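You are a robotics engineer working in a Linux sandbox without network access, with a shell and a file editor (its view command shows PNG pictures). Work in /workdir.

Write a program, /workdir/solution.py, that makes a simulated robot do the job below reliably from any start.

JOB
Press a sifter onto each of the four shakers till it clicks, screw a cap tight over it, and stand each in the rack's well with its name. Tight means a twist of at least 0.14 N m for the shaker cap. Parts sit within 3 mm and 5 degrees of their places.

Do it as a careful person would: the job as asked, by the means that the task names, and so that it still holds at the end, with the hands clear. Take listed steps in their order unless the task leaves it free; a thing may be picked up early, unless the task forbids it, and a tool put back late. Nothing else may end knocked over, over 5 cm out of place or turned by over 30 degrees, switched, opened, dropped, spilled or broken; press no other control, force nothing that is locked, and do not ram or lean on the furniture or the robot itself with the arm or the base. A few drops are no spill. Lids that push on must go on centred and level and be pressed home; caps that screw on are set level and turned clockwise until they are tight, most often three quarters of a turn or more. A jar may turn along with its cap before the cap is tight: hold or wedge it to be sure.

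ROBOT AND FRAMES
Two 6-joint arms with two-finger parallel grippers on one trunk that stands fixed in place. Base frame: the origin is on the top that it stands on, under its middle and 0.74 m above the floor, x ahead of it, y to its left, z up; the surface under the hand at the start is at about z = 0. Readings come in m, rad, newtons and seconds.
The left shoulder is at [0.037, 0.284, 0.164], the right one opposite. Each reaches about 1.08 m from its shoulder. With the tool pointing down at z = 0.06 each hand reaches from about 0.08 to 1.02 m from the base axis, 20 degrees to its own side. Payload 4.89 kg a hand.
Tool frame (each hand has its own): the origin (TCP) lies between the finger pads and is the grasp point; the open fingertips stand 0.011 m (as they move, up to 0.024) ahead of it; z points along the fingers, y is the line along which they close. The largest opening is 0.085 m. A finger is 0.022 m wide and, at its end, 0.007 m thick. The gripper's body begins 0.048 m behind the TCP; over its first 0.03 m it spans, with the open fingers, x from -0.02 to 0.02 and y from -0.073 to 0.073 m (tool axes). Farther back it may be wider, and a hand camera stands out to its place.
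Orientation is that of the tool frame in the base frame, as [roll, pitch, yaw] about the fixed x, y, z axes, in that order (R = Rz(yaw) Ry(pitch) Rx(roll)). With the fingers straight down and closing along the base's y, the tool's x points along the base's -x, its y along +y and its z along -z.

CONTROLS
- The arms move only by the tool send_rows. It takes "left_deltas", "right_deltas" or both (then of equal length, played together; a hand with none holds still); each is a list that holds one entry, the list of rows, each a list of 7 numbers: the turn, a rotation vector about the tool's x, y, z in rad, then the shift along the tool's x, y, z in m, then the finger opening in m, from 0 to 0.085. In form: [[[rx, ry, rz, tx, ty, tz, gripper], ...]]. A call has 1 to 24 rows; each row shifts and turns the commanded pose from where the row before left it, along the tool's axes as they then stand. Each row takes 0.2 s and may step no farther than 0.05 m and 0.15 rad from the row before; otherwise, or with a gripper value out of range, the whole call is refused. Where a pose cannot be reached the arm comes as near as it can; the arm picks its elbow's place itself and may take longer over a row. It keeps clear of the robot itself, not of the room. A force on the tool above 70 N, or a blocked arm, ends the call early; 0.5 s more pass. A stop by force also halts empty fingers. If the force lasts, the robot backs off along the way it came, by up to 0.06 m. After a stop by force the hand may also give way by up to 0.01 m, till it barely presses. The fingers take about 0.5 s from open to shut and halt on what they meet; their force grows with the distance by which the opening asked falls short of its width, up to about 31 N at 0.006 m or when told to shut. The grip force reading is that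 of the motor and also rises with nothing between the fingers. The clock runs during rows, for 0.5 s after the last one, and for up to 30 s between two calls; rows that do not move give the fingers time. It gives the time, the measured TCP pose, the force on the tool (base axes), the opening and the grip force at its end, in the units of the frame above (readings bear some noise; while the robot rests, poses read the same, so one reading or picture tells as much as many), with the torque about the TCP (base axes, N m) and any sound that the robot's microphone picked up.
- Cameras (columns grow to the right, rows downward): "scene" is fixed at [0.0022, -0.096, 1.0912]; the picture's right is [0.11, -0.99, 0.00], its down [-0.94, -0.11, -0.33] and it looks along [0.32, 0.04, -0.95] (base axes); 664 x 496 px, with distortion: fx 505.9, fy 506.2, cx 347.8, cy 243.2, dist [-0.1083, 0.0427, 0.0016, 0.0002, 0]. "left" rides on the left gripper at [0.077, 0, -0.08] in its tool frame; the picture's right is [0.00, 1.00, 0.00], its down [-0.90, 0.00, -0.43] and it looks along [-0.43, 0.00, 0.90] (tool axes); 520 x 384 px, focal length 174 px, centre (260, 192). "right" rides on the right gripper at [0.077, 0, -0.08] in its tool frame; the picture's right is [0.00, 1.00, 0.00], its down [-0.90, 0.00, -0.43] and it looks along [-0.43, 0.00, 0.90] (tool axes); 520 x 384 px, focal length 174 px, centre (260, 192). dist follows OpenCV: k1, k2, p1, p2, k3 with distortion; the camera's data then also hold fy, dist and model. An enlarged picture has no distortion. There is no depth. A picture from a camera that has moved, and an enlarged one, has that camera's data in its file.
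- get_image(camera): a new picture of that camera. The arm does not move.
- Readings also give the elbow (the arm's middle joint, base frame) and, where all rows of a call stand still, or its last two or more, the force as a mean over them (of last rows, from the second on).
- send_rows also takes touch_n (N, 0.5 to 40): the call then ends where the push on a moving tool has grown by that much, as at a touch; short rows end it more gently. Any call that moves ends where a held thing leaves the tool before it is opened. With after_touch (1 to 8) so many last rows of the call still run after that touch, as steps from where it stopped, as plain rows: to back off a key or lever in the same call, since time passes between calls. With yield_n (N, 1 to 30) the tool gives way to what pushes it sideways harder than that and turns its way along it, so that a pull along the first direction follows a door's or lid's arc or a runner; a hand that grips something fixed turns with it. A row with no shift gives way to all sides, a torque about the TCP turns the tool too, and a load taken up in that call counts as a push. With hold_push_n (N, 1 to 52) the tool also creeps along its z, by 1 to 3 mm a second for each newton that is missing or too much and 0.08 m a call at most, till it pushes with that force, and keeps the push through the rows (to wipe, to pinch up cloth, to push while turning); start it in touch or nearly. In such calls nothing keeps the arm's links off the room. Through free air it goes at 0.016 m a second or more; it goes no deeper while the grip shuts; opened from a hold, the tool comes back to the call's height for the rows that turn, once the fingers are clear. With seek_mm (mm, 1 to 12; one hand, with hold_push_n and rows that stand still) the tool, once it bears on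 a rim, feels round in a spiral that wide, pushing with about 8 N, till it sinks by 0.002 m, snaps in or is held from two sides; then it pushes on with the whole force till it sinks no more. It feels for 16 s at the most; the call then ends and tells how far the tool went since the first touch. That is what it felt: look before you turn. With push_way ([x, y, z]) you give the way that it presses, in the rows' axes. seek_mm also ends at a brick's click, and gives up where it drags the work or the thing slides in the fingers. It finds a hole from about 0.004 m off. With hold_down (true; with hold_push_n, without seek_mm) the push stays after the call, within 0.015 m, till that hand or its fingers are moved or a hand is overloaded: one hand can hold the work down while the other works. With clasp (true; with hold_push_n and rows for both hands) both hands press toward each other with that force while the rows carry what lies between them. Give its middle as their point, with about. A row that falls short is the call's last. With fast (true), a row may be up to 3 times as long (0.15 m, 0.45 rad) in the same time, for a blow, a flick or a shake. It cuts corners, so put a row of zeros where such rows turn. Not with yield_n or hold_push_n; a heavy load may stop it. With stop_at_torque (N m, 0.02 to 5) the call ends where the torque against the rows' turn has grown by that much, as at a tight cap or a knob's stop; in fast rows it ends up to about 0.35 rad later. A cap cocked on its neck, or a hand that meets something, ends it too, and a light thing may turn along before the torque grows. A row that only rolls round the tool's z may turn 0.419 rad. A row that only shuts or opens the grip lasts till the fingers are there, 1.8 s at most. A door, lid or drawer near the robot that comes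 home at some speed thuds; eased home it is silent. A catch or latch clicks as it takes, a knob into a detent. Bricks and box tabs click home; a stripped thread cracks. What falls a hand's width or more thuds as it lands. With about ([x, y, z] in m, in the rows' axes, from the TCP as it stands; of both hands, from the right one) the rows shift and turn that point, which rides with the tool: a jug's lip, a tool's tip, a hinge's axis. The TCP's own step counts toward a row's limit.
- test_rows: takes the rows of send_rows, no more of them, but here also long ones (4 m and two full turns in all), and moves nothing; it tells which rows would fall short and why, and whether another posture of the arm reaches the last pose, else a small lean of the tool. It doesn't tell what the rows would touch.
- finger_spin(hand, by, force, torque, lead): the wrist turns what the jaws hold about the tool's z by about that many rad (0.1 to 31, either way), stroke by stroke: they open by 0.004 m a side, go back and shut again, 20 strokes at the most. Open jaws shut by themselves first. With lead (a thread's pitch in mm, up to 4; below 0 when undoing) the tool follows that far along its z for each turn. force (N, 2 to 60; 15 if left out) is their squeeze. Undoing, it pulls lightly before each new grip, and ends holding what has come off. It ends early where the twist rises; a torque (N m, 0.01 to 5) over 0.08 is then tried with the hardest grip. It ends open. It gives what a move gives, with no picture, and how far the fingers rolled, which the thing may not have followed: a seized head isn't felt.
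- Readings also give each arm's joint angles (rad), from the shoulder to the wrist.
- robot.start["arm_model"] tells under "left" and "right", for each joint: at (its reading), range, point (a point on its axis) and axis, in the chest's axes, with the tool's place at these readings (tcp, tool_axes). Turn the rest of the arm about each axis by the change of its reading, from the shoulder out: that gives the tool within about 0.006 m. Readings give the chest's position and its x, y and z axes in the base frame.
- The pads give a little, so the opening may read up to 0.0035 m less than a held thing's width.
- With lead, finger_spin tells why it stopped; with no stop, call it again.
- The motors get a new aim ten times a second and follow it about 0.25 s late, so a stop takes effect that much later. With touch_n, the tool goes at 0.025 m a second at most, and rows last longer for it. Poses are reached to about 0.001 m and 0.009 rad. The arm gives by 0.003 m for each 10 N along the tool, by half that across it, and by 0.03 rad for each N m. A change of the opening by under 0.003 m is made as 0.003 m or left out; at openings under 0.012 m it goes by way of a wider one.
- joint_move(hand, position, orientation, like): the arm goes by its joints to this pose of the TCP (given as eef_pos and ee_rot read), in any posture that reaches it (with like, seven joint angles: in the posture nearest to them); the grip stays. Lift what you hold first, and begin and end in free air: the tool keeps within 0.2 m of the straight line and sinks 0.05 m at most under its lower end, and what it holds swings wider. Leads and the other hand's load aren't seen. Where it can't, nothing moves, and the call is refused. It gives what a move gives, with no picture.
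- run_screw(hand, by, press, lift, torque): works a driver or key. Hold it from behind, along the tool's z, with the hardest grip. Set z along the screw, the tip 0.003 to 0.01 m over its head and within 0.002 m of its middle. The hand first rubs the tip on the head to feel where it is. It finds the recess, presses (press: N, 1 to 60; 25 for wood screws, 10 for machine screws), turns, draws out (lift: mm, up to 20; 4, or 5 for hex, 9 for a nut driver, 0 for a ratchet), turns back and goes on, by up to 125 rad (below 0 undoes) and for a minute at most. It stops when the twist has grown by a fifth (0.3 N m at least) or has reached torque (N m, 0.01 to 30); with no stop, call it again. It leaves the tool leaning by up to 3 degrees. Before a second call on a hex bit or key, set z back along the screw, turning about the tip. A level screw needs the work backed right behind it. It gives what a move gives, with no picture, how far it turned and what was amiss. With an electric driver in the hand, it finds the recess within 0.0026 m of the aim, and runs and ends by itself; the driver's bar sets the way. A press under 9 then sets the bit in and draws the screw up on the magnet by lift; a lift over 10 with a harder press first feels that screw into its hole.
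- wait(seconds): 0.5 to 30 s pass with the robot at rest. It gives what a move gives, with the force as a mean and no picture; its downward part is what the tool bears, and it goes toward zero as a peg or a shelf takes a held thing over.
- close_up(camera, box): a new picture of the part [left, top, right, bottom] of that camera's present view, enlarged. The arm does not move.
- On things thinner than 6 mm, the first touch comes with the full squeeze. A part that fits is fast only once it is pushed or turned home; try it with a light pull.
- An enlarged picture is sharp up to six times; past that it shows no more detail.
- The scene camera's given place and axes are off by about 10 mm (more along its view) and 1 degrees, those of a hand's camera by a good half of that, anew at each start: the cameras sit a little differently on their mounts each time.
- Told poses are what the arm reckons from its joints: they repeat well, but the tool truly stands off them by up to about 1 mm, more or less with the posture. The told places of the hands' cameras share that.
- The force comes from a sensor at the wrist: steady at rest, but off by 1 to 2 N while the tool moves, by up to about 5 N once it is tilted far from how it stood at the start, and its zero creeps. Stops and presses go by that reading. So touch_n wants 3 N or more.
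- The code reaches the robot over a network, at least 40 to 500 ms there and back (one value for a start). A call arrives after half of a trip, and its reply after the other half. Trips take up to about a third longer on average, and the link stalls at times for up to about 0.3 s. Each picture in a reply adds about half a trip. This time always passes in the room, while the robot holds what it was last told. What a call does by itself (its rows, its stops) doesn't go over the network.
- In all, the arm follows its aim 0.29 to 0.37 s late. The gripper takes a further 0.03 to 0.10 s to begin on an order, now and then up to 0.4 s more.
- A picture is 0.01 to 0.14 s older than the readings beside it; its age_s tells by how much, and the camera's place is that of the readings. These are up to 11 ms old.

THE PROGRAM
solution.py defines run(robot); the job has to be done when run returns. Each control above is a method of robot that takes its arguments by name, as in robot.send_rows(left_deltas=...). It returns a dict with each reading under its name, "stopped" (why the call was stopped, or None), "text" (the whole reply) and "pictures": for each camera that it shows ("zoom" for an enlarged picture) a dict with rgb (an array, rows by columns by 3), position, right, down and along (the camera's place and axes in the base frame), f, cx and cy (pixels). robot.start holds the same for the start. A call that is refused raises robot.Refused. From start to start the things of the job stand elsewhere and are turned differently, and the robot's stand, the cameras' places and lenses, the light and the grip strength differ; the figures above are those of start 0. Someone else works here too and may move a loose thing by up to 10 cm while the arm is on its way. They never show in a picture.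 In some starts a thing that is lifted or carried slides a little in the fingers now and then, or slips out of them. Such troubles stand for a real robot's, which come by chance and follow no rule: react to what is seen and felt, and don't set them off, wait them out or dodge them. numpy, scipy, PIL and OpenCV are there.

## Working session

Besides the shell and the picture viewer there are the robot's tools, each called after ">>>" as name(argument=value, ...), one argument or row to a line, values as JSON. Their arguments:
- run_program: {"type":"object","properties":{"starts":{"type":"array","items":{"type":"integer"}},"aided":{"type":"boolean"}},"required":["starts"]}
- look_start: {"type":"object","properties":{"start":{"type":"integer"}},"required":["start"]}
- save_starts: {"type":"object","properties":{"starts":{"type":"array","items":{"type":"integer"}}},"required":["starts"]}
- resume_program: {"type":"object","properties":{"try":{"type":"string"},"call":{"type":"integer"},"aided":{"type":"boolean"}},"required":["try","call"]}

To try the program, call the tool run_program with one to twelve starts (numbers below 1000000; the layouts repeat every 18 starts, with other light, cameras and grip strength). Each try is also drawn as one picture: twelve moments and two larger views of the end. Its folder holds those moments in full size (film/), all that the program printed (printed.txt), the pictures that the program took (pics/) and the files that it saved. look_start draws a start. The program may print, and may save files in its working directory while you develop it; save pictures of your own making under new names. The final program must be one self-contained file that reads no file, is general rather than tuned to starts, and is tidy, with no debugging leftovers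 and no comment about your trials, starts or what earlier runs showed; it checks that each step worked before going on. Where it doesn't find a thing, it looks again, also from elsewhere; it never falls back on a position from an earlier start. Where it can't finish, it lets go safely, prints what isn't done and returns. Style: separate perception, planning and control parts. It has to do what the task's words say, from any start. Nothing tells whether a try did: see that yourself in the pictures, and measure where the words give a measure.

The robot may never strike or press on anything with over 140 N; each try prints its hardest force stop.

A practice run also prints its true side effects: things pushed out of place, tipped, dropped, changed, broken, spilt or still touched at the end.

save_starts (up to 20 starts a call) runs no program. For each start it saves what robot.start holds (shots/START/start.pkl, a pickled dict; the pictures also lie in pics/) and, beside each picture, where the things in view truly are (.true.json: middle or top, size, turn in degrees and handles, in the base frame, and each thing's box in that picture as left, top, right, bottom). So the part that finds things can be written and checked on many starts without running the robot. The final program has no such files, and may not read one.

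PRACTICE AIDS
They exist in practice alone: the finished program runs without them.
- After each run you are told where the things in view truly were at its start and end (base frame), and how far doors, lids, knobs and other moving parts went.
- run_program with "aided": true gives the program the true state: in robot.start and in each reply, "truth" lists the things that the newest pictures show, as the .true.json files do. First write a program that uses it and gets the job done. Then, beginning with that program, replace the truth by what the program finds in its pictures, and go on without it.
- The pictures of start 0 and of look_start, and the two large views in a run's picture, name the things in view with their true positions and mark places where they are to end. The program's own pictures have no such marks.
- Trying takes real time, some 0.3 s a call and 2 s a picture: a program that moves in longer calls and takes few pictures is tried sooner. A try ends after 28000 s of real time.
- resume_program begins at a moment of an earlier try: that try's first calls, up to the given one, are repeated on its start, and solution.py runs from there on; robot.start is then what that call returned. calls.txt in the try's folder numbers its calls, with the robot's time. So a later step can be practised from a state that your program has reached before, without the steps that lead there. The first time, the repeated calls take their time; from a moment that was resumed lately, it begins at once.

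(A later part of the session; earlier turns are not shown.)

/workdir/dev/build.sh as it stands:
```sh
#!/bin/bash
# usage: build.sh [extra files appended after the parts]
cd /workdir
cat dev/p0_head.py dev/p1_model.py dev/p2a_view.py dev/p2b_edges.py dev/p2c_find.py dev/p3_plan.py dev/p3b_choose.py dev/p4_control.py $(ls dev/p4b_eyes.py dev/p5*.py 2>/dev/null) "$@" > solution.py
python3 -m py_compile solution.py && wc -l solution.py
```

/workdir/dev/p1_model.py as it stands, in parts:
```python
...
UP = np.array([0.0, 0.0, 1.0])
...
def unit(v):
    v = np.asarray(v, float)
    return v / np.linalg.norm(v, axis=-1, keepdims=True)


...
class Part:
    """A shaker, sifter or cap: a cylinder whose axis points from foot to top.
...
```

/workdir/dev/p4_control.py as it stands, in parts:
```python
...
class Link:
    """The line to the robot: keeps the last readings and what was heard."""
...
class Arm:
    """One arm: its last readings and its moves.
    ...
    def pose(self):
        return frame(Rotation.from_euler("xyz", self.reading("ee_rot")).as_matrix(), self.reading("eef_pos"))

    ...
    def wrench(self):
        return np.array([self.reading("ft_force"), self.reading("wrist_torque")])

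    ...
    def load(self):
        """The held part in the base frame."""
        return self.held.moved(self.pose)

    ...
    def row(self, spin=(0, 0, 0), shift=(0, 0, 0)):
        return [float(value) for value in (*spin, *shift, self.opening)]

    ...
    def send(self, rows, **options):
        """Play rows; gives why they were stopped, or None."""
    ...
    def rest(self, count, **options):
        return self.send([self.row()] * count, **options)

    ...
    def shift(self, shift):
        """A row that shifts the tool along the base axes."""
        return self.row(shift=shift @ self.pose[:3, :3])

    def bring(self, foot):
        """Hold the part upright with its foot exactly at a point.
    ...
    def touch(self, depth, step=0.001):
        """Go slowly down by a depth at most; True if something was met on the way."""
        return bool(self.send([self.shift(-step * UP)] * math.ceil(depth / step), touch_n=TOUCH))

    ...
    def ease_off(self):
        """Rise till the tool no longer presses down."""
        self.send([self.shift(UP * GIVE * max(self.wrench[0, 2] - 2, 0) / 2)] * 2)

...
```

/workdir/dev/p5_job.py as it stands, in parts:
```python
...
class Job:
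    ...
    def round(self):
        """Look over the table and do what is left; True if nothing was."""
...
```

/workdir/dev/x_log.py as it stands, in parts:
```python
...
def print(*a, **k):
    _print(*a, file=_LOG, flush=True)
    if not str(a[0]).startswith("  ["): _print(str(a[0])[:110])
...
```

```bash
cd /workdir; cat dev/p2c_find.py; cat dev/x_log.py
```

```text
def patch(points, normal=UP):
    points = np.asarray(points)[:, :3]
    return np.hstack([points, np.broadcast_to(normal, points.shape)])


def band(radius, *heights):
    points = np.vstack([ring(radius, height, 12) for height in heights])
    return patch(points, unit(points[:, :3] * [1, 1, 0]))


def disc(height, *radii, centre=(0, 0)):
    return patch(np.vstack([ring(radius, height, 8, centre) for radius in radii]))


def looks_of(part):
    """The patches of a part's surface, each with its tint and its weight."""
    if part.kind == "sifter" and part.lying:
        return [(np.vstack([band(0.019, 0.002, 0.008), disc(0.010, 0.015)]), "white", 1)]
    if part.kind == "sifter":
        return [(disc(0.010, 0.004, 0.009), "holes", 1), (disc(0.010, 0.0135, 0.017), "white", 1)]
    if part.kind == "cap":
        return [(disc(0.023, 0.007, 0.014, 0.020), "dark", 1)]
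    label, filling = COLOURS[part.name]
    neck = (band(0.0225, 0.068, 0.080), "dark", 0.3) if "cap" in part.fitted else (band(0.018, 0.065, 0.076), "white", 1)
    return [(band(0.021, 0.007, 0.017), filling, 0.5), (band(0.022, 0.024, 0.030, 0.047), label, 1), neck]


TAG_PATCHES = [patch(rectangle(tag, (0.008, 0.024), RACK[2], 2)) for tag in TAGS]
RACK_LOOKS = [(np.vstack(TAG_PATCHES), "tag", 1),
              (np.vstack([disc(RACK[2], 0.017, centre=well) for well in WELLS]), "well", 1)]
BOARD_LOOKS = [(patch(rectangle((0, 0), (0.117, 0.142), BOARD, 8)), "board", 1),
               (patch(rectangle((0, 0), (0.137, 0.162), 0, 8)), "wood", 1)]
PANEL = turn([0, LEAFLET_LEAN, 0])
LEAFLET_LOOKS = [(patch(np.vstack([stroke((0, -0.205, 0.005), (0, 0.205, 0.005), 16)]
                                  + [stroke((0, y, 0), (0, y, 0.12), 6) for y in (-0.205, 0.205)])[:, :3] @ PANEL.T),
                  "white", 1),
                 (patch(np.vstack([stroke((-0.008, -0.205, 0), (-0.008, 0.205, 0), 16)]
                                  + [stroke((0, y, 0), (0.04, y, 0), 4) for y in (-0.235, 0.235)])), "wood", 0.5)]


def match(looks, poses, views):
    """For each pose, how well the pictures show the patches' tints there (0 to 1)."""
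    result = np.zeros(len(poses))
    for surface, tint, importance in looks:
        points = carried(poses, surface)
        normals = np.einsum("nij,pj->npi", poses[:, :3, :3], surface[:, 3:])
        hits, seen = np.zeros(len(poses)), np.full(len(poses), 0.01 * len(surface))
        for view in views:
            if view.shows(view.project(points[::23])).any():
                pixels = view.project(points)
                weight = np.maximum(np.sum(normals * unit(view.eye - points), -1) - 0.15, 0) * view.shows(pixels)
                hits += np.sum(weight * likeness(sample(view.tone, pixels), tint), 1)
                seen += weight.sum(1)
        result += importance * np.log(hits / seen + 0.02)
    return np.exp(result / sum(importance for _, _, importance in looks))


def scatter(poses, shift, steps, spins=(0,)):
    """Copies of poses, shifted over a level grid and turned about the vertical."""
    line = np.linspace(-shift, shift, steps)
    shifts = np.array(list(itertools.product(line, line, [0])))
    spun = np.array([frame(turn(UP * spin) @ pose[:3, :3], pose[:3, 3]) for pose in poses for spin in spins])
    result = np.repeat(spun, len(shifts), 0)
    result[:, :3, 3] += np.tile(shifts, (len(spun), 1))
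    return result


def best_match(looks, poses, views, step, spin=0.0):
    """The best of the poses, improved on two finer grids, and its match."""
    for _ in range(3):
        scores = match(looks, poses, views)
        best = poses[scores.argmax()]
        poses = scatter([best], step * 0.7, 5, (-spin / 2, 0, spin / 2) if spin else (0,))
        step, spin = step / 2, spin / 2
    return best, scores.max()


def blobs(views, world, tint, height, area, apart=0.025, most=12):
    """Places at a height above the table where patches of a tint show, the largest first."""
    found, margin = [], 0.05 if tint == "white" else -0.03
    for view in views:
        ground = view.at_height(view.cells, height)
        mask = (likeness(sample(view.tone, view.cells), tint) > 0.5) & ~view.hidden & world.on_table(ground, margin)
        labels, count = ndimage.label(mask, np.ones((3, 3)))
        cell = (4 * (view.eye[2] - height) / view.focal) ** 2
        for index in np.flatnonzero(np.bincount(labels.ravel(), minlength=1)[1:] * cell > area) + 1:
            found.append((np.sum(labels == index) * cell, np.median(ground[labels == index], 0) * [1, 1, 0]))
    places = []
    for _, place in sorted(found, key=lambda blob: -blob[0]):
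        if all(np.linalg.norm(place - other) > apart for other in places):
            places.append(place)
    return places[:most]


def find_leaflet(views):
    starts = [frame(position=(x, y, 0)) for x in np.arange(0.38, 0.62, 0.008) for y in np.arange(-0.26, 0.26, 0.02)]
    pose, score = best_match(LEAFLET_LOOKS, scatter(starts, 0, 1, np.linspace(-0.12, 0.12, 7)), views, 0.015, 0.04)
    return leaflet_box(pose) if score > 0.3 else None


def regions(views, tints, area):
    """The connected stretches of the table's plane that show the tints, each as its points, largest first."""
    points = np.stack(np.meshgrid(np.arange(-0.2, 0.9, 0.005), np.arange(-0.9, 0.9, 0.005), [0]), -1)[:, :, 0]
    hits, seen = np.zeros(points.shape[:2]), np.zeros(points.shape[:2])
    for view in views:
        pixels = view.project(points)
        tone, shown = sample(view.tone, pixels), view.shows(pixels)
        hits += shown * np.max([likeness(tone, tint) for tint in tints], 0)
        seen += shown
    labels, count = ndimage.label(ndimage.binary_opening(hits > 0.3 * seen + 0.1, iterations=2))
    stretches = [points[labels == index + 1] for index in range(count)]
    return sorted((stretch for stretch in stretches if len(stretch) * 0.005 ** 2 > area), key=len, reverse=True)


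def find_table(views):
    """The near, far, right and left edges of the table's top, or None."""
    for top in regions(views, ("wood", "board"), 0.3):
        return (*np.percentile(top[:, 0], [0.3, 99.8]), *np.percentile(top[:, 1], [0.2, 99.8]))
    return None


def find_boards(views):
    boards = []
    for stretch in regions(views, ("board",), 0.015):
        starts = scatter([frame(position=stretch.mean(0))], 0.075, 11, np.arange(18) * math.pi / 18)
        pose, score = best_match(BOARD_LOOKS, starts, views, 0.015, math.pi / 18)
        if score > 0.45 and all(board.outside(pose[:3, 3]) > 0 for board in boards):
            pose, _ = fit(SHAPES["board"], pose, views, leeway(0.005, spin=0.03), 0.008)
            boards.append(Box(pose, np.array([0.25, 0.30, BOARD])))
    return boards


def find_rack(views, world):
    """The rack's pose or None. Once its wells have names, it is known by its tags alone."""
    looks = [(tag, COLOURS[name][0], 1) for tag, name in zip(TAG_PATCHES, world.wells) if name != "pepper"] or RACK_LOOKS
    starts = [frame(turn(UP * yaw), place - turn(UP * yaw) @ (tag * [1, 1, 0]))
              for place in blobs(views, world, "tag", RACK[2], 0.0002, most=10)
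              for tag in TAGS for yaw in np.arange(48) * math.pi / 24]
    if not starts:
        return None
    pose, score = best_match(looks, np.array(starts), views, 0.015, math.pi / 24)
    return pose if score > 0.25 else None


def name_wells(views, rack):
    shown = {name: [match([(tag, label, 1)], rack[None], views)[0] for tag in TAG_PATCHES]
             for name, (label, _) in COLOURS.items()}
    return max(itertools.permutations(COLOURS), key=lambda names: sum(shown[name][k] for k, name in enumerate(names)))


def calibrate(camera, views, rack):
    """Correct a camera's place from views of the rack, the near ones first; gives the misfit that remains."""
    marks = np.vstack([WELLS, TAGS])

    def misfits(change):
        camera.error = change[:6]
        points = apply(displaced(rack, np.array([change[6], change[7], 0, 0, 0, change[8]])), marks)
        return np.concatenate([((view.project(points) - pixels) / view.focal * view.eye[2])[shown].ravel()
                               for view, pixels, shown in sightings])

    for reach, highest, ways in ((0.016, 0.32, leeway(0.01, 0.008, 0.015, 0.05)), (0.008, 1, leeway(0.004, 0.003, 0.008, 0.02)),
                                 (0.003, 1, leeway(0.002, 0.002, 0.005, 0.01))):
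        sightings = []
        for view in (view for view in views if view.eye[2] < highest):
            pose, strength = fit(SHAPES["rack"], rack, [view], ways, reach)
            pixels = view.project(apply(pose, marks))
            if strength > 0.15 and view.shows(pixels).sum() >= 4:
                sightings.append((view, pixels, view.shows(pixels)))
        if len(sightings) < 2:
            return math.inf
        start = np.append(camera.error, [0, 0, 0])
        for loss in ("soft_l1", "cauchy"):
            start = least_squares(lambda change: np.append(misfits(change) / 0.0004, change[:6] / ([0.01] * 3 + [0.02] * 3)),
                                  start, loss=loss, x_scale=0.01).x
        misfit = np.percentile(np.abs(misfits(start)), 75)
        rack = displaced(rack, np.array([start[6], start[7], 0, 0, 0, start[8]]))
    return misfit if len(sightings) >= 4 else math.inf


def hide_part(views, part):
    corners = np.vstack([ring(part.radius + 0.003, height, 12)[:, :3]
                         for height in (0, np.linalg.norm(part.top - part.foot) + 0.001)])
    for view in views:
        view.hide(apply(part.pose, corners))


def set_down(part, axis, ground, eye):
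    """The part turned to an axis and moved along the line of sight till it touches the ground."""
    height = ground + part.height / 2 * abs(axis[2]) + part.radius * math.hypot(*axis[:2])
    centre = part.centre + (eye - part.centre) * (height - part.centre[2]) / (eye[2] - part.centre[2])
    return replace(part, centre=centre, axis=axis)


def fit_part(part, views, ways, reach):
    """The best fit of a part near where it is, and its edges' strength. A sifter's holes show only when it is upright."""
    tries = [(shape_of(part), 0, 1.0)]
    if "sifter" in (part.kind, *part.fitted[-1:]):
        tries = [(shape_of(part), spin, 1.0) for spin in np.arange(4) * math.pi / 12]
    if part.kind == "sifter":
        tries = [(SHAPES["sifter wall"], 0, 0.85)] + tries * (not part.lying)
    ways, results = np.vstack([ways, [0, 0, 0, *(0.3 * part.axis)]]), []
    for shape, spin, trust in tries:
        pose, strength = fit(shape, part.pose @ frame(turn(UP * spin)), views, ways, reach)
        results.append((part.placed(pose), trust * strength))
    return max(results, key=lambda result: result[1])


def resting_axes(part, thorough):
    """The ways in which a part may rest, and how far each is trusted; if thorough, discs may stand on edge too."""
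    if thorough and part.kind != "shaker":
        return [(UP, 1.0)] + [(heading(yaw), 0.85) for yaw in np.arange(8) * math.pi / 8]
    return [(way * unit(part.axis * [1, 1, 0]), 1.0) for way in (1, -1)] if part.lying else [(UP, 1.0)]


def measure(part, views, world, reach, thorough):
    """A part's exact pose and the strength of its edges: level on table or board, or leaning on a board's edge."""
    views = [view for view in views if view.shows(view.project(part.centre))]
    if not views:
        return part, 0.0
    eye = views[0].eye if len(views) == 1 else part.centre + UP
    edge = world.off_boards(part.centre)
    near_edge = abs(edge) < part.radius + 0.012
    grounds = (0, BOARD) if near_edge else (world.ground(part.centre),)
    results = []
    for (axis, trust), ground in itertools.product(resting_axes(part, thorough), grounds):
        ways = leeway(0.004) if axis[2] else leeway(0.004, 0.001, 0.02, 0.15)
        level, strength = fit_part(set_down(part, axis, ground, eye), views, ways, reach)
        clear = world.off_boards(level.centre)
        stable = clear < 0.003 if ground else clear > part.radius - 0.003
        results.append((level, trust * strength * (1 if stable else 0.8)))
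    if near_edge and (part.kind != "shaker" or not part.lying):
        away = unit([world.off_boards(part.centre + step) - edge for step in np.eye(3) * 1e-4])
        for tilt in (0.26, 0.42):
            start = set_down(part, UP * math.cos(tilt) + away * math.sin(tilt), 0, eye)
            leaning, strength = fit_part(start, views, leeway(0.004, 0.002, 0.08), reach)
            if leaning.tilt > 0.15 and -0.008 < world.off_boards(leaning.centre) < part.radius + 0.008:
                results.append((set_down(leaning, leaning.axis, 0, eye), 0.95 * strength))
    return max(results, key=lambda result: result[1])


def shows_inside(part, view):
    """Whether a sifter or cap has its open side toward the eye: then the inner edge of its wall shows."""
    wall, within = (edge_scores(ring(BORE[part.kind] - inset, part.height, 96), part.pose[None], view, 0.0005)[0]
                    for inset in (0, 0.004))
    return bool(wall - within > 0.07)


def inspect(part, view, world):
    """A part as one close picture shows it on the table, and the strength of its edges."""
    found, strength = max((measure(part, [view], world, reach, thorough=True) for reach in (0.008, 0.025)),
                          key=lambda result: result[1])
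    return replace(found, flipped=part.kind != "shaker" and not found.lying and shows_inside(found, view)), strength


def measure_held(part, view, tool):
    """The pose of a held part in the tool frame and the strength of its edges.

    The part can slide along the pads and swing between them; it counts as slid only where that fits clearly better.
    A bare shaker's glass shows too little to tell a swing from a slide.
    """
    def fitted(pose, spread):
        for _ in range(2):
            pose, strength = fit(shape, pose, [view], axes * np.array(spread)[:, None], 0.0012)
        return pose, strength

    axes = np.kron(np.eye(2), tool[:3, :3].T)[[0, 2, 1, 3, 4, 5]]
    shape, known = shape_of(part, holes=False), tool @ part.pose
    lines = shape.outline(apply(np.linalg.inv(known), view.eye))
    slides = np.linspace(-0.012, 0.012, 25)
    glass = part.kind == "shaker" and "cap" not in part.fitted
    swings = [0] if glass else np.linspace(-0.2, 0.2, 15 if part.kind == "shaker" else 7)
    poses = np.array([frame(turn([0, swing, 0]), part.centre) @ shifted(part.pose, -part.centre) for swing in swings])
    poses = np.repeat(poses, len(slides) ** 2, 0)
    poses[:, :3, 3] += np.tile(list(itertools.product(slides, [0], slides)), (len(swings), 1))
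    scores = edge_scores(lines, tool @ poses, view, 0.0007).reshape(len(swings), len(slides), -1)
    peaks = np.where(scores == ndimage.maximum_filter(scores, 3), scores, 0).ravel()
    results = [fitted(known, (0.0008, 0.0002, 0.0004, 0.004, 0.012, 0.004))]
    results += [fitted(pose, (0.002, 0.002, 0.0007, 0.008, 0.008 if glass else 0.05, 0.008))
                for pose in (known, *tool @ poses[np.argsort(-peaks)[:8]])]
    scores = edge_scores(lines, np.array([pose for pose, _ in results]), view, 0.0004)
    scores -= [0.2 * angle_between(pose[:3, 2], known[:3, 2]) + 0.03 * (index > 0) for index, (pose, _) in enumerate(results)]
    pose, strength = results[scores.argmax()]
    return part.placed(np.linalg.inv(tool) @ pose), strength


def find_shaker(views, world, shaker):
    """Where a shaker with a given name and fittings stands or lies, and how well it matches."""
    looks, results = looks_of(shaker), [(None, 0.0)]
    for place in blobs(views, world, COLOURS[shaker.name][0], 0.04, 0.00004, most=5):
        ground = UP * world.ground(place)
        standing = scatter([frame(position=place + ground)], 0.036, 13)
        standing[:, 2, 3] = world.ground(standing[:, :3, 3])
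        results.append(best_match(looks, standing, views, 0.006))
        lying = [Part("shaker", place + ground + UP * shaker.radius, heading(yaw)).pose
                 for yaw in np.arange(24) * math.pi / 12]
        results.append(best_match(looks, scatter(lying, 0.016, 5), views, 0.008, math.pi / 12))
    pose, score = max(results, key=lambda result: result[1])
    return (shaker.placed(pose) if score else None), score


def find_discs(views, world, kind, on_edge=False):
    """The sifters or the caps in the pictures, the clearest first."""
    models = [Part(kind, UP * HEIGHT[kind] / 2, UP)]
    if on_edge:
        models = [Part(kind, UP * RADIUS[kind], heading(yaw)) for yaw in np.arange(12) * math.pi / 6]
    tint, area = ("dark", 0.0003) if kind == "cap" else ("white", 0.00015) if on_edge else ("holes", 0.00008)
    model, found = models[0], []
    for _ in range(2):
        results = []
        for place in blobs(views, world, tint, 2 * model.centre[2] + BOARD / 2, area, apart=0.015):
            starts = scatter([shifted(other.pose, place) for other in models], 0.025, 11)
            starts[:, 2, 3] += world.ground(starts[:, :3, 3])
            results.append(best_match(looks_of(model), starts, views, 0.005))
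        for pose, score in sorted(results, key=lambda result: -result[1]):
            part = model.placed(pose)
            if (score > 0.4 and world.on_table(part.centre) and world.leaflet[0].distance(part.centre) > 0.005
                    and world.rack.outside(part.centre) > 0.003
                    and all(np.linalg.norm(part.centre - other.centre) > 0.03 for other in found)):
                found.append(part)
                hide_part(views, part)
    return found


def find_racked(views, world, shaker):
    """The shaker as it stands in its well, or None if the pictures don't show it there."""
    part = shaker.standing(world.well(shaker.name))
    scores = {name: match([(band(0.022, 0.029, 0.047), label, 1)], part.pose[None], views)[0]
              for name, (label, _) in COLOURS.items()}
    lid = match([(disc(part.height + sum(RISE.values()), 0.007, 0.014, 0.019), "dark", 1)], part.pose[None], views)[0]
    return part if lid > 0.4 and max(scores, key=scores.get) == shaker.name else None


def find_parts(views, world, shakers, thorough):
    """All the shakers, caps and sifters that the pictures show; if thorough, also discs that stand on edge."""
    racked = [part for part in (find_racked(views, world, shaker) for shaker in shakers if "cap" in shaker.fitted) if part]
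    for view in views:
        view.hide(world.rack.corners(0.002))
    for part in racked:
        hide_part(views, part)
    loose = []
    guesses = [(find_shaker(views, world, shaker), shaker) for shaker in shakers
               if all(part.name != shaker.name for part in racked)]
    for (part, score), shaker in sorted(guesses, key=lambda guess: -guess[0][1]):
        if part and any(np.linalg.norm(part.centre - other.centre) < 0.04 for other in loose):
            part, score = find_shaker(views, world, shaker)
        if score > 0.2:
            loose.append(part)
            hide_part(views, part)
    loose += find_discs(views, world, "cap") + find_discs(views, world, "sifter")
    if thorough:
        loose += find_discs(views, world, "sifter", on_edge=True)
    for view in views:
        view.unmask()
    measured = [measure(part, views, world, 0.012, thorough) for part in loose]
    return racked + [part for part, strength in measured if part.kind == "shaker" or strength > 0.2]


# ---- dev logging (not part of the final program) ----
import pickle, time, traceback
DEV = {"n": 0, "truth": [], "pics": 0, "shots": []}
def _mm(v): return np.round(np.asarray(v) * 1000, 1).tolist()
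_CALLS = open("moves.txt", "w"); _LOG = open("log.txt", "w"); _print = print
def print(*a, **k):
    _print(*a, file=_LOG, flush=True)
    if not str(a[0]).startswith("  ["): _print(str(a[0])[:110])
def _say(*a): print(f"  [{DEV['n']} t{DEV.get('t', 0):.0f}]", *a)
def _true(part):
    name = {"sifter": "sifter", "cap": "shaker cap"}.get(part.kind, part.label)
    c = [t for t in DEV["truth"] if t["name"] == name]
    if not c: return ""
    t = min(c, key=lambda t: np.linalg.norm(part.centre - t["centre"]))
    return f"err {_mm(part.centre - t['centre'])} tilt {math.degrees(part.tilt):.1f}/{t['tilt']}"
def _wrap(cls, name, after=None, before=None):
    old = getattr(cls, name)
    def new(self, *a, **k):
        if before: before(self, *a, **k)
        r = old(self, *a, **k)
        if after: after(self, r, *a, **k)
        return r
    setattr(cls, name, new)
def _call(self, r, control, **k):
    DEV["n"] += 1; DEV["t"] = r.get("time_s", DEV.get("t", 0))
    if r["pictures"]:
        DEV["truth"] = r.get("truth", []); DEV["pics"] += 1
    odd = [l for l in r["text"].splitlines() if l.startswith("heard") or (l.startswith("stopped") and "as much as was asked" not in l)]
    if "left_eef_pos" in r and control != "close_up":
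        for s in SIDES:
            rows = k.get(s + "_deltas")
            if rows: _print(DEV["n"], DEV["t"], s, len(rows[0]), "sum", np.sum(rows[0], 0)[:6].round(4).tolist(), rows[0][-1][6], {a: b for a, b in k.items() if "deltas" not in a}, "->",
                            *[r[s + "_" + n] for n in ("eef_pos", "ee_rot", "ft_force", "wrist_torque", "finger_gap")], file=_CALLS, flush=True)
    if odd: _say("!", " | ".join(odd)[:260])
_wrap(Link, "call", _call)
def _shot(self, view, arm, box, near=False):
    DEV["shots"].append(dict(n=DEV["n"], side=arm.side, png=cv2.imencode(".png", view.rgb.astype(np.uint8))[1], told=view.told, f=view.focal, mid=view.middle,
                             body=view.body.astype(np.float32), tool=arm.pose, held=arm.held and vars(arm.held), truth=DEV["truth"]))
_wrap(Eyes, "shot", _shot)
def _logfn(name, show):
    old = globals()[name]
    def new(*a, **k):
        r = old(*a, **k); show(r, *a, **k); return r
    globals()[name] = new
def _meas(r, part, views, *a, **k): DEV["s"] = max(DEV.get("s", 0), r[1])
_logfn("measure", _meas)
_logfn("measure_held", lambda r, part, view, tool: _say(f"held {part.label} s{r[1]:.2f} at {_mm(r[0].centre)} moved {_mm(r[0].centre - part.centre)} lean {np.degrees(r[0].axis[:2]).round(1).tolist()}", _true(r[0].moved(tool))))
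_logfn("calibrate", lambda r, cam, views, rack: _say("cal", _mm(cam.error[:3]), np.degrees(cam.error[3:]).round(2).tolist(), "misfit", _mm(r), len(views)))
_wrap(Eyes, "sees", lambda s, r, arm, part: _say(f"sees {part.label} s{DEV['s']:.2f}", r and f"{'FLIPPED ' * r.flipped}{_mm(r.centre)} shift {np.linalg.norm(r.centre - part.centre) * 1000:.1f} {_true(r)}"), lambda s, *a: DEV.update(s=0))
def _rack(s, r, arm):
    t = [t for t in DEV["truth"] if t["name"] == "shaker rack"]
    _say("rack", _mm(s.world.rack.pose[:2, 3]), t and f"err {_mm(s.world.rack.pose[:2, 3] - t[0]['centre'][:2])}")
_wrap(Eyes, "check_rack", _rack)
_wrap(Survey, "read", lambda s, r, views, shakers, th: _say("survey", r, "T" * th, len(views), f"boards {len(s.world.boards)} table {s.world.far:.2f} {s.world.left:.2f}", " ".join(f"{p.label[:3]}{'L' * p.lying}{'W' * bool(p.name and s.world.in_well(p))}({p.centre[0]:.3f},{p.centre[1]:.3f})" for p in s.world.parts), f"cpu {time.process_time():.0f}"))
_wrap(Arm, "touch", lambda s, r, *a: _say("touch", r, s.held and f"{s.held.label} foot {_mm(s.load.foot)}", "F", s.reading("ft_force").tolist()))
def _bring(s, r, foot): _say("bring", _mm(foot), "left", _mm(s.load.foot - foot), "calls", DEV["n"] - DEV["b"], f"tilt {math.degrees(s.load.tilt):.1f}", "W", s.wrench.tolist())
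_wrap(Arm, "bring", _bring, lambda *a: DEV.update(b=DEV["n"]))
_wrap(Arm, "rest", lambda s, r, *a, **k: None)
_wrap(Arm, "seize", lambda s, r, part: _say(f"seize {s.side} {part.label} gap {s.gap} gf {s.reading('gripper_force')} lean {angle_between(s.held.axis, -UP):.2f}"))
_wrap(Arm, "screw", lambda s, r, angle, *a, **k: _say(f"screw {angle:.2f} stop {bool(r)} wound {s.wound:.2f} top {_mm(s.load.top)} F {s.reading('ft_force').tolist()} Tz {s.reading('wrist_torque')[2]}"))
_wrap(Job, "press", lambda s, r, arm, d: _say("press", r, "F", arm.reading("ft_force").tolist(), "tcp", _mm(arm.pose[2, 3])))
def _check(self, *a):
    robot, self.link.robot = self.link.robot, None
    start = self.link.last
    pickle.dump(self, open(f"state_{DEV['n']}.pkl", "wb")) if DEV.get("keep") else None
    self.link.robot = robot
for _n in ("assemble", "press_sifter", "start_cap", "tighten", "stand_in_well", "round"):
    _wrap(Job, _n, None, (lambda n: lambda s, *a: _say("==", n, *[getattr(x, "label", getattr(x, "side", x)) for x in a]))(_n))
def run(robot):
    job = Job(robot)
    try:
        job.run()
    except Exception:
        print(traceback.format_exc())
    finally:
        _say("end pics", DEV["pics"], "cpu", round(time.process_time()))
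        pickle.dump(dict(shots=DEV["shots"], cams={s: vars(c) for s, c in job.eyes.cameras.items()}), open("shots.pkl", "wb"))
```

```bash
cd /workdir; grep -n "== \|touch\|bring\|held sifter\|sees\|Looking\|seize" runs/020_start42/log.txt | sed -n 1,75p | cut -c1-210; cat dev/t_side.py
```

```text
1:  [0 t0] == round
5:  [53 t88] == assemble garlic shaker
6:  [53 t88] == press_sifter garlic
7:  [55 t115] sees sifter s0.66 [240.6, -193.2, 15.0] shift 0.9 err [0.6, -0.2, -0.0] tilt 0.0/0
8:  [62 t126] seize right sifter gap 0.0377 gf 40.6 lean 0.00
9:  [64 t128] held sifter s0.45 at [0.2, -0.3, 18.6] moved [-0.1, -0.3, 0.0] lean [0.1, -0.0] err [0.2, -0.4, 0.4] tilt 0.2/0
10:  [66 t130] sees garlic shaker s0.41 [200.1, -80.1, 40.0] shift 0.9 err [0.1, -1.1, 0.0] tilt 0.0/0
11:  [67 t130] held sifter s0.43 at [-0.2, -0.7, 16.2] moved [-0.4, -0.4, -2.4] lean [0.9, -0.0] err [0.5, 0.6, -0.8] tilt 0.7/0
12:  [69 t134] bring [200.1, -80.1, 83.0] left [0.0, 0.1, -0.2] calls 2 tilt 0.5 W [[-0.1, 0.6, 0.6], [-0.08, -0.01, 0.02]]
13:  [70 t136] touch True sifter foot [200.5, -79.7, 77.7] F [-0.1, 0.6, 0.7]
14:  [73 t138] held sifter s0.33 at [-0.3, -0.3, 16.2] moved [-0.1, 0.4, -0.0] lean [0.9, 0.0] err [1.2, 0.4, -0.5] tilt 0.6/0
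15:  [78 t146] bring [200.1, -80.9, 83.0] left [0.5, 0.2, -0.2] calls 5 tilt 0.2 W [[-0.5, -0.3, 0.6], [0.04, -0.07, 0.01]]
16:  [79 t148] touch True sifter foot [200.2, -80.7, 79.3] F [-0.8, -0.2, 0.3]
17:  [82 t151] held sifter s0.31 at [-0.4, -0.5, 16.2] moved [-0.2, 0.2, -0.0] lean [0.9, -0.0] err [1.0, 0.3, -0.9] tilt 0.2/1
18:  [84 t154] bring [200.9, -81.3, 83.0] left [0.0, 0.2, 0.9] calls 2 tilt 0.2 W [[-0.6, 0.3, 0.4], [-0.05, -0.09, 0.01]]
19:  [85 t156] touch True sifter foot [201.2, -80.3, 78.5] F [-0.4, 0.7, 1.8]
20:  [88 t158] held sifter s0.32 at [-0.3, -0.5, 16.2] moved [-0.1, 0.2, -0.0] lean [0.9, -0.0] err [0.8, 0.3, -0.4] tilt 0.2/1
21:  [91 t163] bring [200.5, -80.6, 83.0] left [0.2, -0.2, -0.3] calls 3 tilt 0.3 W [[0.1, 0.2, 1.1], [-0.03, 0.01, 0.01]]
22:  [92 t165] touch True sifter foot [201.0, -79.8, 78.1] F [-0.1, 0.9, 1.8]
23:  [95 t168] held sifter s0.36 at [0.4, -0.5, 9.6] moved [0.6, 0.2, -6.6] lean [-1.9, 0.0] err [0.2, -0.3, 0.5] tilt 2.6/1
24:  [96 t169] bring [200.5, -80.6, 83.0] left [-0.1, -0.0, -0.3] calls 1 tilt 0.4 W [[-0.5, 0.2, 0.3], [-0.03, -0.06, 0.01]]
25:  [97 t171] touch True sifter foot [200.1, -80.4, 79.2] F [0.1, 0.4, 0.6]
26:  [100 t174] held sifter s0.36 at [0.5, -0.4, 9.6] moved [0.1, 0.1, -0.0] lean [-1.8, 0.0] err [0.4, -0.3, -0.1] tilt 0.4/2
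27:  [101 t176] bring [199.7, -80.5, 83.0] left [-0.2, -0.1, 0.0] calls 1 tilt 0.3 W [[-0.2, 0.1, 0.5], [-0.01, -0.05, 0.01]]
28:  [102 t177] touch True sifter foot [199.8, -80.7, 78.8] F [-0.2, 0.0, 1.5]
29:  [105 t180] held sifter s0.34 at [0.4, -0.4, 9.6] moved [0.1, 0.2, -0.0] lean [-1.8, 0.0] err [0.6, 0.2, 0.3] tilt 0.3/2
30:  [108 t183] sees garlic shaker s0.41 [199.8, -79.9, 40.0] shift 0.4 err [-0.2, 0.1, 0.0] tilt 0.0/0
31:  [109 t183] held sifter s0.42 at [0.7, -0.3, 9.6] moved [0.3, 0.2, 0.0] lean [-1.8, 0.0] err [0.0, -0.4, -0.0] tilt 0.4/2
32:  [114 t192] bring [199.8, -79.9, 83.0] left [-0.5, -0.3, -0.5] calls 5 tilt 0.2 W [[0.0, -0.5, 0.6], [0.06, -0.01, 0.01]]
33:  [115 t193] touch True sifter foot [199.8, -80.3, 79.2] F [0.3, -0.4, 1.4]
34:  [118 t196] held sifter s0.37 at [0.5, -0.3, 9.6] moved [-0.2, 0.0, -0.0] lean [-1.7, 0.0] err [0.1, 0.1, 0.5] tilt 0.1/2
35:  [123 t203] bring [199.1, -80.2, 83.0] left [0.3, 0.2, 0.1] calls 5 tilt 0.2 W [[-0.2, -0.5, 0.5], [0.07, -0.04, 0.0]]
36:  [124 t205] touch True sifter foot [199.8, -80.1, 78.9] F [0.1, -0.7, 1.2]
37:  [127 t208] held sifter s0.38 at [0.5, -0.3, 9.6] moved [-0.2, -0.0, -0.0] lean [-1.7, 0.0] err [0.1, -0.1, 0.8] tilt 0.2/2
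38:  [132 t215] bring [199.8, -80.5, 83.0] left [-0.5, 0.5, 0.4] calls 5 tilt 0.2 W [[-0.4, 0.1, 0.9], [-0.02, -0.05, 0.01]]
39:  [133 t217] touch True sifter foot [199.9, -79.6, 78.9] F [0.1, -0.6, 1.0]
40:  [136 t220] held sifter s0.35 at [0.4, -0.6, 9.6] moved [-0.3, -0.3, -0.0] lean [-1.7, 0.0] err [0.2, -0.5, 0.5] tilt 0.2/2
41:  [141 t228] bring [199.4, -79.8, 83.0] left [0.6, -0.2, 1.0] calls 5 tilt 0.2 W [[-0.5, -0.1, 0.9], [0.0, -0.08, 0.01]]
42:  [142 t229] touch True sifter foot [200.0, -79.8, 78.8] F [0.1, -0.2, 0.8]
43:  [145 t232] held sifter s0.37 at [0.5, -0.5, 9.6] moved [-0.2, -0.2, -0.0] lean [-1.7, 0.0] err [0.2, 0.2, 0.7] tilt 0.2/2
44:  [149 t238] bring [198.8, -79.3, 83.0] left [0.2, 0.1, -0.6] calls 4 tilt 0.4 W [[-0.2, -1.1, 0.3], [0.15, -0.03, 0.01]]
45:  [150 t240] touch True sifter foot [199.6, -79.2, 79.6] F [0.1, 0.1, 1.0]
46:  [153 t242] held sifter s0.38 at [0.3, -0.3, 9.6] moved [-0.4, 0.0, -0.0] lean [-1.8, 0.0] err [0.8, -0.1, 0.7] tilt 0.3/2
47:  [158 t250] bring [198.9, -80.1, 83.0] left [0.4, -0.1, 0.3] calls 5 tilt 0.2 W [[0.0, -0.6, 0.2], [0.07, -0.01, 0.01]]
48:  [159 t252] touch True sifter foot [199.4, -80.3, 78.9] F [-0.8, -0.3, 1.2]
49:  [162 t254] held sifter s0.37 at [0.8, -0.4, 9.6] moved [0.1, -0.1, 0.0] lean [-1.8, 0.0] err [0.5, -0.5, 1.0] tilt 0.2/2
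50:  [165 t257] sees garlic shaker s0.41 [200.1, -79.8, 40.0] shift 0.3 err [0.1, -0.8, 0.0] tilt 0.0/0
51:  [166 t257] held sifter s0.43 at [0.0, -0.4, 9.6] moved [-0.6, -0.0, -0.0] lean [-1.7, 0.0] err [0.7, 0.4, 0.4] tilt 0.2/2
52:  [169 t262] bring [200.1, -79.8, 83.0] left [0.3, 0.2, -0.4] calls 3 tilt 0.1 W [[0.0, -0.4, 0.8], [0.05, -0.01, 0.0]]
53:  [170 t264] touch True sifter foot [200.2, -79.7, 79.1] F [-0.7, 0.5, 0.6]
54:  [173 t267] held sifter s0.38 at [0.2, -0.4, 9.5] moved [0.2, -0.0, -0.0] lean [-1.6, 0.0] err [0.1, 0.3, 0.6] tilt 0.1/2
55:  [174 t268] bring [200.6, -80.4, 83.0] left [0.0, -0.1, 0.2] calls 1 tilt 0.1 W [[0.1, -0.3, 0.9], [0.03, 0.01, 0.02]]
56:  [175 t270] touch True sifter foot [200.6, -80.2, 79.6] F [-0.5, 0.9, 1.8]
57:  [178 t273] held sifter s0.38 at [0.2, -0.5, 9.5] moved [0.1, -0.1, -0.0] lean [-1.6, 0.0] err [0.0, -0.3, 0.6] tilt 0.1/2
58:  [183 t280] bring [200.9, -81.1, 83.0] left [-0.1, 0.1, 0.8] calls 5 tilt 0.1 W [[-0.5, 0.0, 0.5], [0.0, -0.07, 0.0]]
59:  [184 t282] touch True sifter foot [200.7, -80.9, 79.7] F [-0.5, 0.3, 1.2]
60:  [187 t285] held sifter s0.35 at [0.4, -0.4, 9.6] moved [0.3, -0.0, 0.0] lean [-1.6, 0.0] err [0.7, 0.1, 0.0] tilt 0.1/2
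61:  [190 t289] bring [200.2, -80.7, 83.0] left [-0.2, 0.2, 0.1] calls 3 tilt 0.1 W [[0.0, 0.1, 0.1], [-0.03, 0.0, 0.01]]
62:  [191 t291] touch True sifter foot [200.0, -80.2, 79.0] F [-0.8, -0.1, 1.1]
63:  [194 t293] held sifter s0.36 at [0.5, -0.3, 9.6] moved [0.5, 0.1, 0.0] lean [-1.6, 0.0] err [0.7, 0.2, 0.4] tilt 0.1/2
64:  [199 t301] bring [200.3, -79.9, 83.0] left [-0.5, 0.5, -0.2] calls 5 tilt 0.1 W [[-0.2, 0.1, 0.9], [-0.03, -0.03, 0.01]]
65:  [200 t303] touch True sifter foot [200.5, -79.3, 79.0] F [-0.3, 0.0, 0.5]
66:  [203 t306] held sifter s0.38 at [0.4, -0.5, 9.6] moved [0.4, -0.1, 0.0] lean [-1.6, 0.0] err [0.0, 0.1, 0.0] tilt 0.1/2
67:  [208 t313] bring [201.0, -79.8, 83.0] left [-0.3, -0.2, 1.1] calls 5 tilt 0.1 W [[-0.1, 0.4, 0.2], [-0.05, -0.02, -0.01]]
68:  [209 t315] touch True sifter foot [200.6, -79.8, 79.3] F [-0.4, 0.8, 0.7]
69:  [212 t318] held sifter s0.38 at [0.6, -0.3, 9.6] moved [0.5, 0.1, 0.0] lean [-1.7, 0.0] err [0.1, -0.3, 0.1] tilt 0.1/2
70:Looking again: the sifter does not find the neck of the garlic shaker.
71:  [212 t318] == round
73:Looking again: there is no place for the sifter.
74:  [239 t343] == round
76:Looking again: there is no place for the sifter.
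77:  [263 t380] == round
81:Looking again: there is no place for the sifter.
82:  [317 t474] == round
86:Looking again: there is no place for the sifter.
# per touch: foot, force, contact offset from the wrench.  t_side.py RUN lo hi
import sys,re,ast,numpy as np
L={}
for l in open(f'runs/{sys.argv[1]}/moves.txt'):
    a=[np.array(ast.literal_eval(x)) for x in re.findall(r'\[[^\]]*\]',l.split('->')[1])]; L[int(l.split()[0])]=(a,l)
for n,(a,l) in L.items():
    if int(sys.argv[2])<=n<=int(sys.argv[3]) and "touch_n': 4" in l and n+1 in L:
        f0=L[n-1][0]; b=L[n+1][0]; F=b[2]-f0[2]; T=b[3]-f0[3]; r=np.cross(F,T)/(F@F)
        print(n,'tcp',(f0[0]*1000).round(1),(a[0]*1000).round(1),(b[0]*1000).round(1),'F',F.round(1),'T',T.round(2),'r',(r*1000).round(0))
```

```bash
cd /workdir; sed -n '/^6[89] /p;/^7[0-2] /p;/^9[1-4] /p' runs/020_start42/moves.txt | cut -c1-330; python3 dev/t_side.py 020_start42 60 215; grep -h "seize.*sifter" runs/01[78]*/log.txt | awk '{print $7,$9}' | sort | uniq -c | sort -k3n | head -40 | column -c 200
```

```text
68 132.3 right 4 sum [-0.0005, 0.0121, -0.0, -0.0013, -0.0005, 0.0742] 0.0 {} -> [0.2003, -0.0796, 0.1049] [-3.141, -0.005, -2.016] [-0.3, 0.0, 0.6] [-0.02, -0.05, 0.02] 0.0377
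69 133.8 right 4 sum [0.0, 0.0, 0.0, 0.0008, 0.0007, 0.0007] 0.0 {} -> [0.1994, -0.0799, 0.104] [-3.141, -0.007, -2.016] [-0.1, 0.6, 0.6] [-0.08, -0.01, 0.02] 0.0377
70 136.0 right 13 sum [0.0, 0.0, 0.0, -0.0001, 0.0, 0.013] 0.0 {'touch_n': 4.0} -> [0.1997, -0.0795, 0.0989] [-3.141, -0.007, -2.016] [-0.1, 0.6, 0.7] [-0.04, -0.03, 0.01] 0.0377
71 137.3 right 3 sum [0.0, 0.0, 0.0, -0.0, 0.0, 0.0015] 0.0 {} -> [0.1997, -0.0794, 0.0979] [-3.142, -0.005, -2.016] [-0.3, 0.6, 0.6] [-0.04, -0.07, 0.01] 0.0377
72 138.5 right 3 sum [0.0, 0.0, 0.0, 0.0001, 0.0, -0.0153] 0.0 {} -> [0.1998, -0.0797, 0.1127] [-3.142, -0.005, -2.016] [-0.3, -0.1, 0.7] [0.03, -0.04, -0.01] 0.0377
91 162.9 right 4 sum [0.0, 0.0, 0.0, 0.0007, 0.0003, 0.0009] 0.0 {} -> [0.2001, -0.0805, 0.1039] [3.136, -0.014, -2.016] [0.1, 0.2, 1.1] [-0.03, 0.01, 0.01] 0.0377
92 165.2 right 13 sum [0.0, 0.0, 0.0, -0.0002, -0.0001, 0.013] 0.0 {'touch_n': 4.0} -> [0.2004, -0.0796, 0.0993] [3.136, -0.014, -2.016] [-0.1, 0.9, 1.8] [-0.08, -0.04, 0.01] 0.0377
93 166.5 right 3 sum [0.0, 0.0, 0.0, -0.0, -0.0, 0.0015] 0.0 {} -> [0.1999, -0.0797, 0.0993] [3.137, -0.01, -2.016] [0.9, 1.0, 3.4] [0.03, -0.07, 0.0] 0.0377
94 167.8 right 3 sum [0.0, 0.0, 0.0, 0.0001, 0.0001, -0.0139] 0.0 {} -> [0.2, -0.0806, 0.1121] [3.137, -0.012, -2.016] [-0.6, -0.2, 0.3] [0.02, -0.09, -0.01] 0.0377
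70 tcp [199.4 -79.9 104. ] [199.7 -79.5  98.9] [199.7 -79.4  97.9] F [-0.2  0.   0. ] T [ 0.04 -0.06 -0.01] r [  0. -50. 300.]
79 tcp [200.  -80.3 104. ] [199.5 -80.3 100.5] [199.7 -80.1 100.1] F [0.2 1.3 1.6] T [ 0.   -0.06  0.  ] r [22.  0. -3.]
85 tcp [200.2 -80.7 105.1] [200.5 -79.9  99.7] [200.5 -79.7  99.5] F [0.  0.3 3.1] T [0.12 0.05 0.  ] r [-16.  38.  -4.]
92 tcp [200.1 -80.5 103.9] [200.4 -79.6  99.3] [199.9 -79.7  99.3] F [0.8 0.8 2.3] T [ 0.06 -0.08 -0.01] r [ 27.  22. -17.]
97 tcp [200.  -80.2  97.3] [199.7 -80.   93.8] [199.6 -79.9  93.5] F [0.1 0.6 2.5] T [0.02 0.12 0.01] r [-44.   7.  -0.]
102 tcp [199.1 -80.4  97.6] [199.3 -80.5  93.4] [199.4 -80.4  93.4] F [-0.3 -0.4  3.3] T [-0.02  0.03  0.01] r [-9. -6. -2.]
115 tcp [199.2 -79.6  97.1] [199.8 -79.8  93.8] [199.9 -79.8  93.6] F [ 0.5 -0.1  2.5] T [-0.02  0.03  0.01] r [-12.  -8.   2.]
124 tcp [199.3 -79.5  97.7] [199.8 -79.6  93.5] [199.3 -79.9  93.5] F [1.1 0.2 2.7] T [ 0.   -0.03  0.01] r [10. -1. -4.]
133 tcp [199.2 -79.5  98. ] [199.8 -79.1  93.5] [199.9 -79.1  93.4] F [-0.1 -1.1  3. ] T [0.06 0.04 0.01] r [-13.  18.   6.]
142 tcp [199.9 -79.5  98.6] [199.9 -79.3  93.4] [200.  -79.2  93.3] F [ 0.1 -0.7  2.6] T [0.05 0.09 0.  ] r [-32.  18.   6.]
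150 tcp [199.  -78.7  97. ] [199.6 -78.6  94.2] [199.7 -78.7  93.8] F [0.8 0.5 2.7] T [-0.18 -0.05 -0.01] r [ 16. -58.   6.]
159 tcp [199.2 -79.7  97.9] [199.3 -79.8  93.5] [199.4 -79.7  93.4] F [-1.1  0.   3.4] T [-0.09 -0.12  0.  ] r [ 32. -24.  10.]
170 tcp [199.9 -79.6  97.1] [199.7 -79.7  93.6] [199.8 -79.6  93.5] F [-0.9  0.2  2.1] T [-0.1  -0.07  0.01] r [ 28. -38.  16.]
175 tcp [200.2 -80.5  97.7] [200.2 -80.2  94.1] [200.3 -80.3  93.8] F [-1.8  1.8  2.6] T [ 0.01  0.   -0.02] r [-3. -1. -1.]
184 tcp [200.4 -81.1  98.3] [200.3 -80.9  94.2] [200.6 -81.3  94.4] F [-0.5  0.6  2.6] T [0.09 0.14 0.  ] r [-49.  32. -17.]
191 tcp [199.6 -80.6  97.6] [199.6 -80.2  93.5] [199.6 -80.1  93.4] F [-0.4 -0.6  3.5] T [0.03 0.   0.01] r [-0.  9.  1.]
200 tcp [199.3 -79.4  97.3] [200.1 -79.3  93.5] [199.9 -79.4  93.3] F [0.1 0.  2.1] T [ 0.02 -0.1  -0.01] r [48. 10. -2.]
209 tcp [200.3 -80.   98.6] [200.2 -79.8  93.8] [200.9 -79.9  93.7] F [-1.5  0.3  3.3] T [0.09 0.09 0.02] r [-22.  25. -12.]bash: column: command not found
```

```bash
cd /workdir; cat > dev/t_touch.py <<'E'
# all sifter/cap touches: true offset between disc and jar vs outcome
import re,glob,ast,sys,numpy as np
rows=[]
for f in sorted(glob.glob('runs/0[12][0-9]_start*/log.txt')):
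    jar=held=None; gf=None
    for l in open(f):
        m=re.search(r'seize \w+ (sifter|cap) gap (\S+) gf (\S+)',l)
        if m: gf=float(m[3])
        m=re.search(r'sees \w+ shaker s\S+ (\[.*?\]) shift \S+ err (\[.*?\])',l)
        if m: jar=np.array(ast.literal_eval(m[1]))-ast.literal_eval(m[2]); jerr=np.array(ast.literal_eval(m[2]))
        m=re.search(r'held (sifter|cap) s\S+ at (\[.*?\]).* err (\[.*?\]) tilt (\S+)',l)
        if m: held=(m[1],np.array(ast.literal_eval(m[3])),ast.literal_eval(m[2])[2],m[4])
        m=re.search(r'touch True (sifter|cap) foot (\[.*?\])',l)
        if m and jar is not None and held:
            foot=np.array(ast.literal_eval(m[2]))
            if np.linalg.norm(foot[:2]-jar[:2])<6 and foot[2]>50:
                off=foot-held[1]-jar+[0,0,40]
                rows.append((f[5:16],m[1],gf,np.hypot(*off[:2]).round(1),off[2].round(1),held[2],held[3],jerr[:2],held[1][:2]))
for k in ('sifter','cap'):
    R=[r for r in rows if r[1]==k and '42' not in r[0]]
    print(k,len(R))
    print(' '.join(f"{r[3]}:{r[4]:.0f}" for r in sorted(R,key=lambda r:r[3])))
    print('jar err rms',np.sqrt(np.mean([r[7]**2 for r in R],0)),'held err rms',np.sqrt(np.mean([r[8]**2 for r in R],0)))
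print(' '.join(f"{r[3]}:{r[4]:.1f}" for r in rows if '42' in r[0]))
E
python3 dev/t_touch.py
```

```text
sifter 74
0.1:72 0.1:73 0.1:74 0.2:74 0.2:73 0.2:79 0.2:79 0.2:74 0.3:73 0.3:74 0.4:73 0.4:73 0.4:74 0.4:73 0.4:74 0.4:74 0.4:73 0.4:74 0.4:73 0.5:78 0.5:74 0.5:73 0.5:74 0.5:79 0.5:74 0.5:74 0.5:73 0.5:74 0.5:73 0.6:74 0.6:73 0.6:74 0.6:79 0.6:74 0.6:73 0.6:73 0.6:74 0.6:73 0.6:73 0.7:78 0.7:79 0.7:74 0.7:73 0.7:78 0.7:74 0.8:74 0.8:74 0.8:79 0.8:74 0.8:78 0.8:74 0.9:79 0.9:79 0.9:73 0.9:74 0.9:74 0.9:74 1.0:73 1.0:79 1.0:72 1.0:74 1.1:73 1.1:73 1.2:79 1.2:73 1.2:78 1.3:80 1.3:74 1.4:79 1.4:78 1.4:79 1.5:74 1.6:80 1.8:80
jar err rms [0.48893154 0.59388779] held err rms [0.61797402 0.95330152]
cap 66
0.1:68 0.1:81 0.2:68 0.2:69 0.2:69 0.2:80 0.2:69 0.2:69 0.3:68 0.3:68 0.3:68 0.3:68 0.3:69 0.4:68 0.4:68 0.4:69 0.4:69 0.4:69 0.4:68 0.4:68 0.4:68 0.4:68 0.4:81 0.5:69 0.5:68 0.5:69 0.5:68 0.5:81 0.5:68 0.5:69 0.5:68 0.5:68 0.6:68 0.6:68 0.6:69 0.6:68 0.6:69 0.6:68 0.6:68 0.7:69 0.7:68 0.7:68 0.7:68 0.7:68 0.8:70 0.8:69 0.8:69 0.8:82 0.8:69 0.9:66 0.9:68 0.9:69 0.9:68 0.9:82 1.0:68 1.1:68 1.1:81 1.1:69 1.1:68 1.2:81 1.2:81 1.3:81 1.4:69 1.5:68 1.7:81 1.8:82
jar err rms [0.55020657 0.59147991] held err rms [0.51330775 0.53072278]
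1.3:78.5 2.3:79.8 1.6:79.4 1.1:78.5 1.1:78.7 1.5:78.9 0.2:79.2 0.4:78.4 0.5:78.1 0.7:78.3 0.8:78.9 1.4:78.2 1.2:78.7 1.6:79.0 1.7:79.1 1.5:79.0 0.5:78.6 1.1:79.3
```

```bash
cd /workdir
cat > dev/x_seek.py <<'E'


def run(robot):
    link = Link(robot); arm = Arm(link, "right"); arm.opening = 0.0
    arm.held = Part("sifter", np.array([-0.0002, -0.0007, 0.0162]), unit([0.0157, 0, -1]))
    mm = lambda v: np.round(np.asarray(v) * 1000, 1).tolist()
    mouth = np.array([0.2001, -0.0801, 0.080])
    def truth():
        r = robot.close_up(camera="right", box=[130, 96, 390, 288])
        return [(t["name"][:3], t["centre"], t["tilt"]) for t in r["truth"] if t["name"] in ("garlic shaker", "sifter") and abs(t["centre"][0] - 0.2) < 0.02 and abs(t["centre"][1] + 0.08) < 0.02]
    print(truth())
    for k, off in enumerate([(2, 0), (0, 2), (-2, 0), (0, -2), (1.2, 1.2)]):
        arm.bring(mouth + np.array([*off, 3]) / 1000)
        free = np.mean([(arm.rest(2), arm.wrench)[1] for _ in range(3)], 0)
        arm.touch(0.013)
        print("OFF", off, "touch", mm(arm.load.foot))
        arm.send([arm.shift(-0.0035 * UP), arm.row(), arm.row()])
        for _ in range(3):
            arm.rest(2)
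            f, t = arm.wrench - free
            t = t - np.cross(arm.load.foot - arm.pose[:3, 3], f)
            print("  F", f.round(1), "T", t.round(2), "r", mm(np.cross(f, t) / (f @ f)))
        if k == 0: print(link.last["text"])
        t0 = link.last["time_s"]
        arm.rest(1, hold_push_n=8, seek_mm=4)
        print("  seek", link.last["stopped"], round(link.last["time_s"] - t0, 1), mm(arm.load.foot), arm.wrench.round(2).tolist(), [l for l in link.last["text"].splitlines() if ":" not in l[:25] or l.startswith(("heard", "seek"))])
        print("  ", truth())
        arm.ease_off()
        arm.send([arm.shift(UP * 0.004)] * 4)
        print("  ", truth())
E
dev/build.sh dev/x_seek.py; grep -n "^69\|^ *69" runs/020_start42/calls.txt | head -3 | cut -c1-200; ls runs/020_start42
```

```text
2350 solution.py
69:69 133.8 s send_rows
690:690 1216.9 s close_up
691:691 1219.3 s send_rows
calls.txt
film
film.png
log.txt
moves.txt
pics
printed.txt
shots.pkl
solution.py
```

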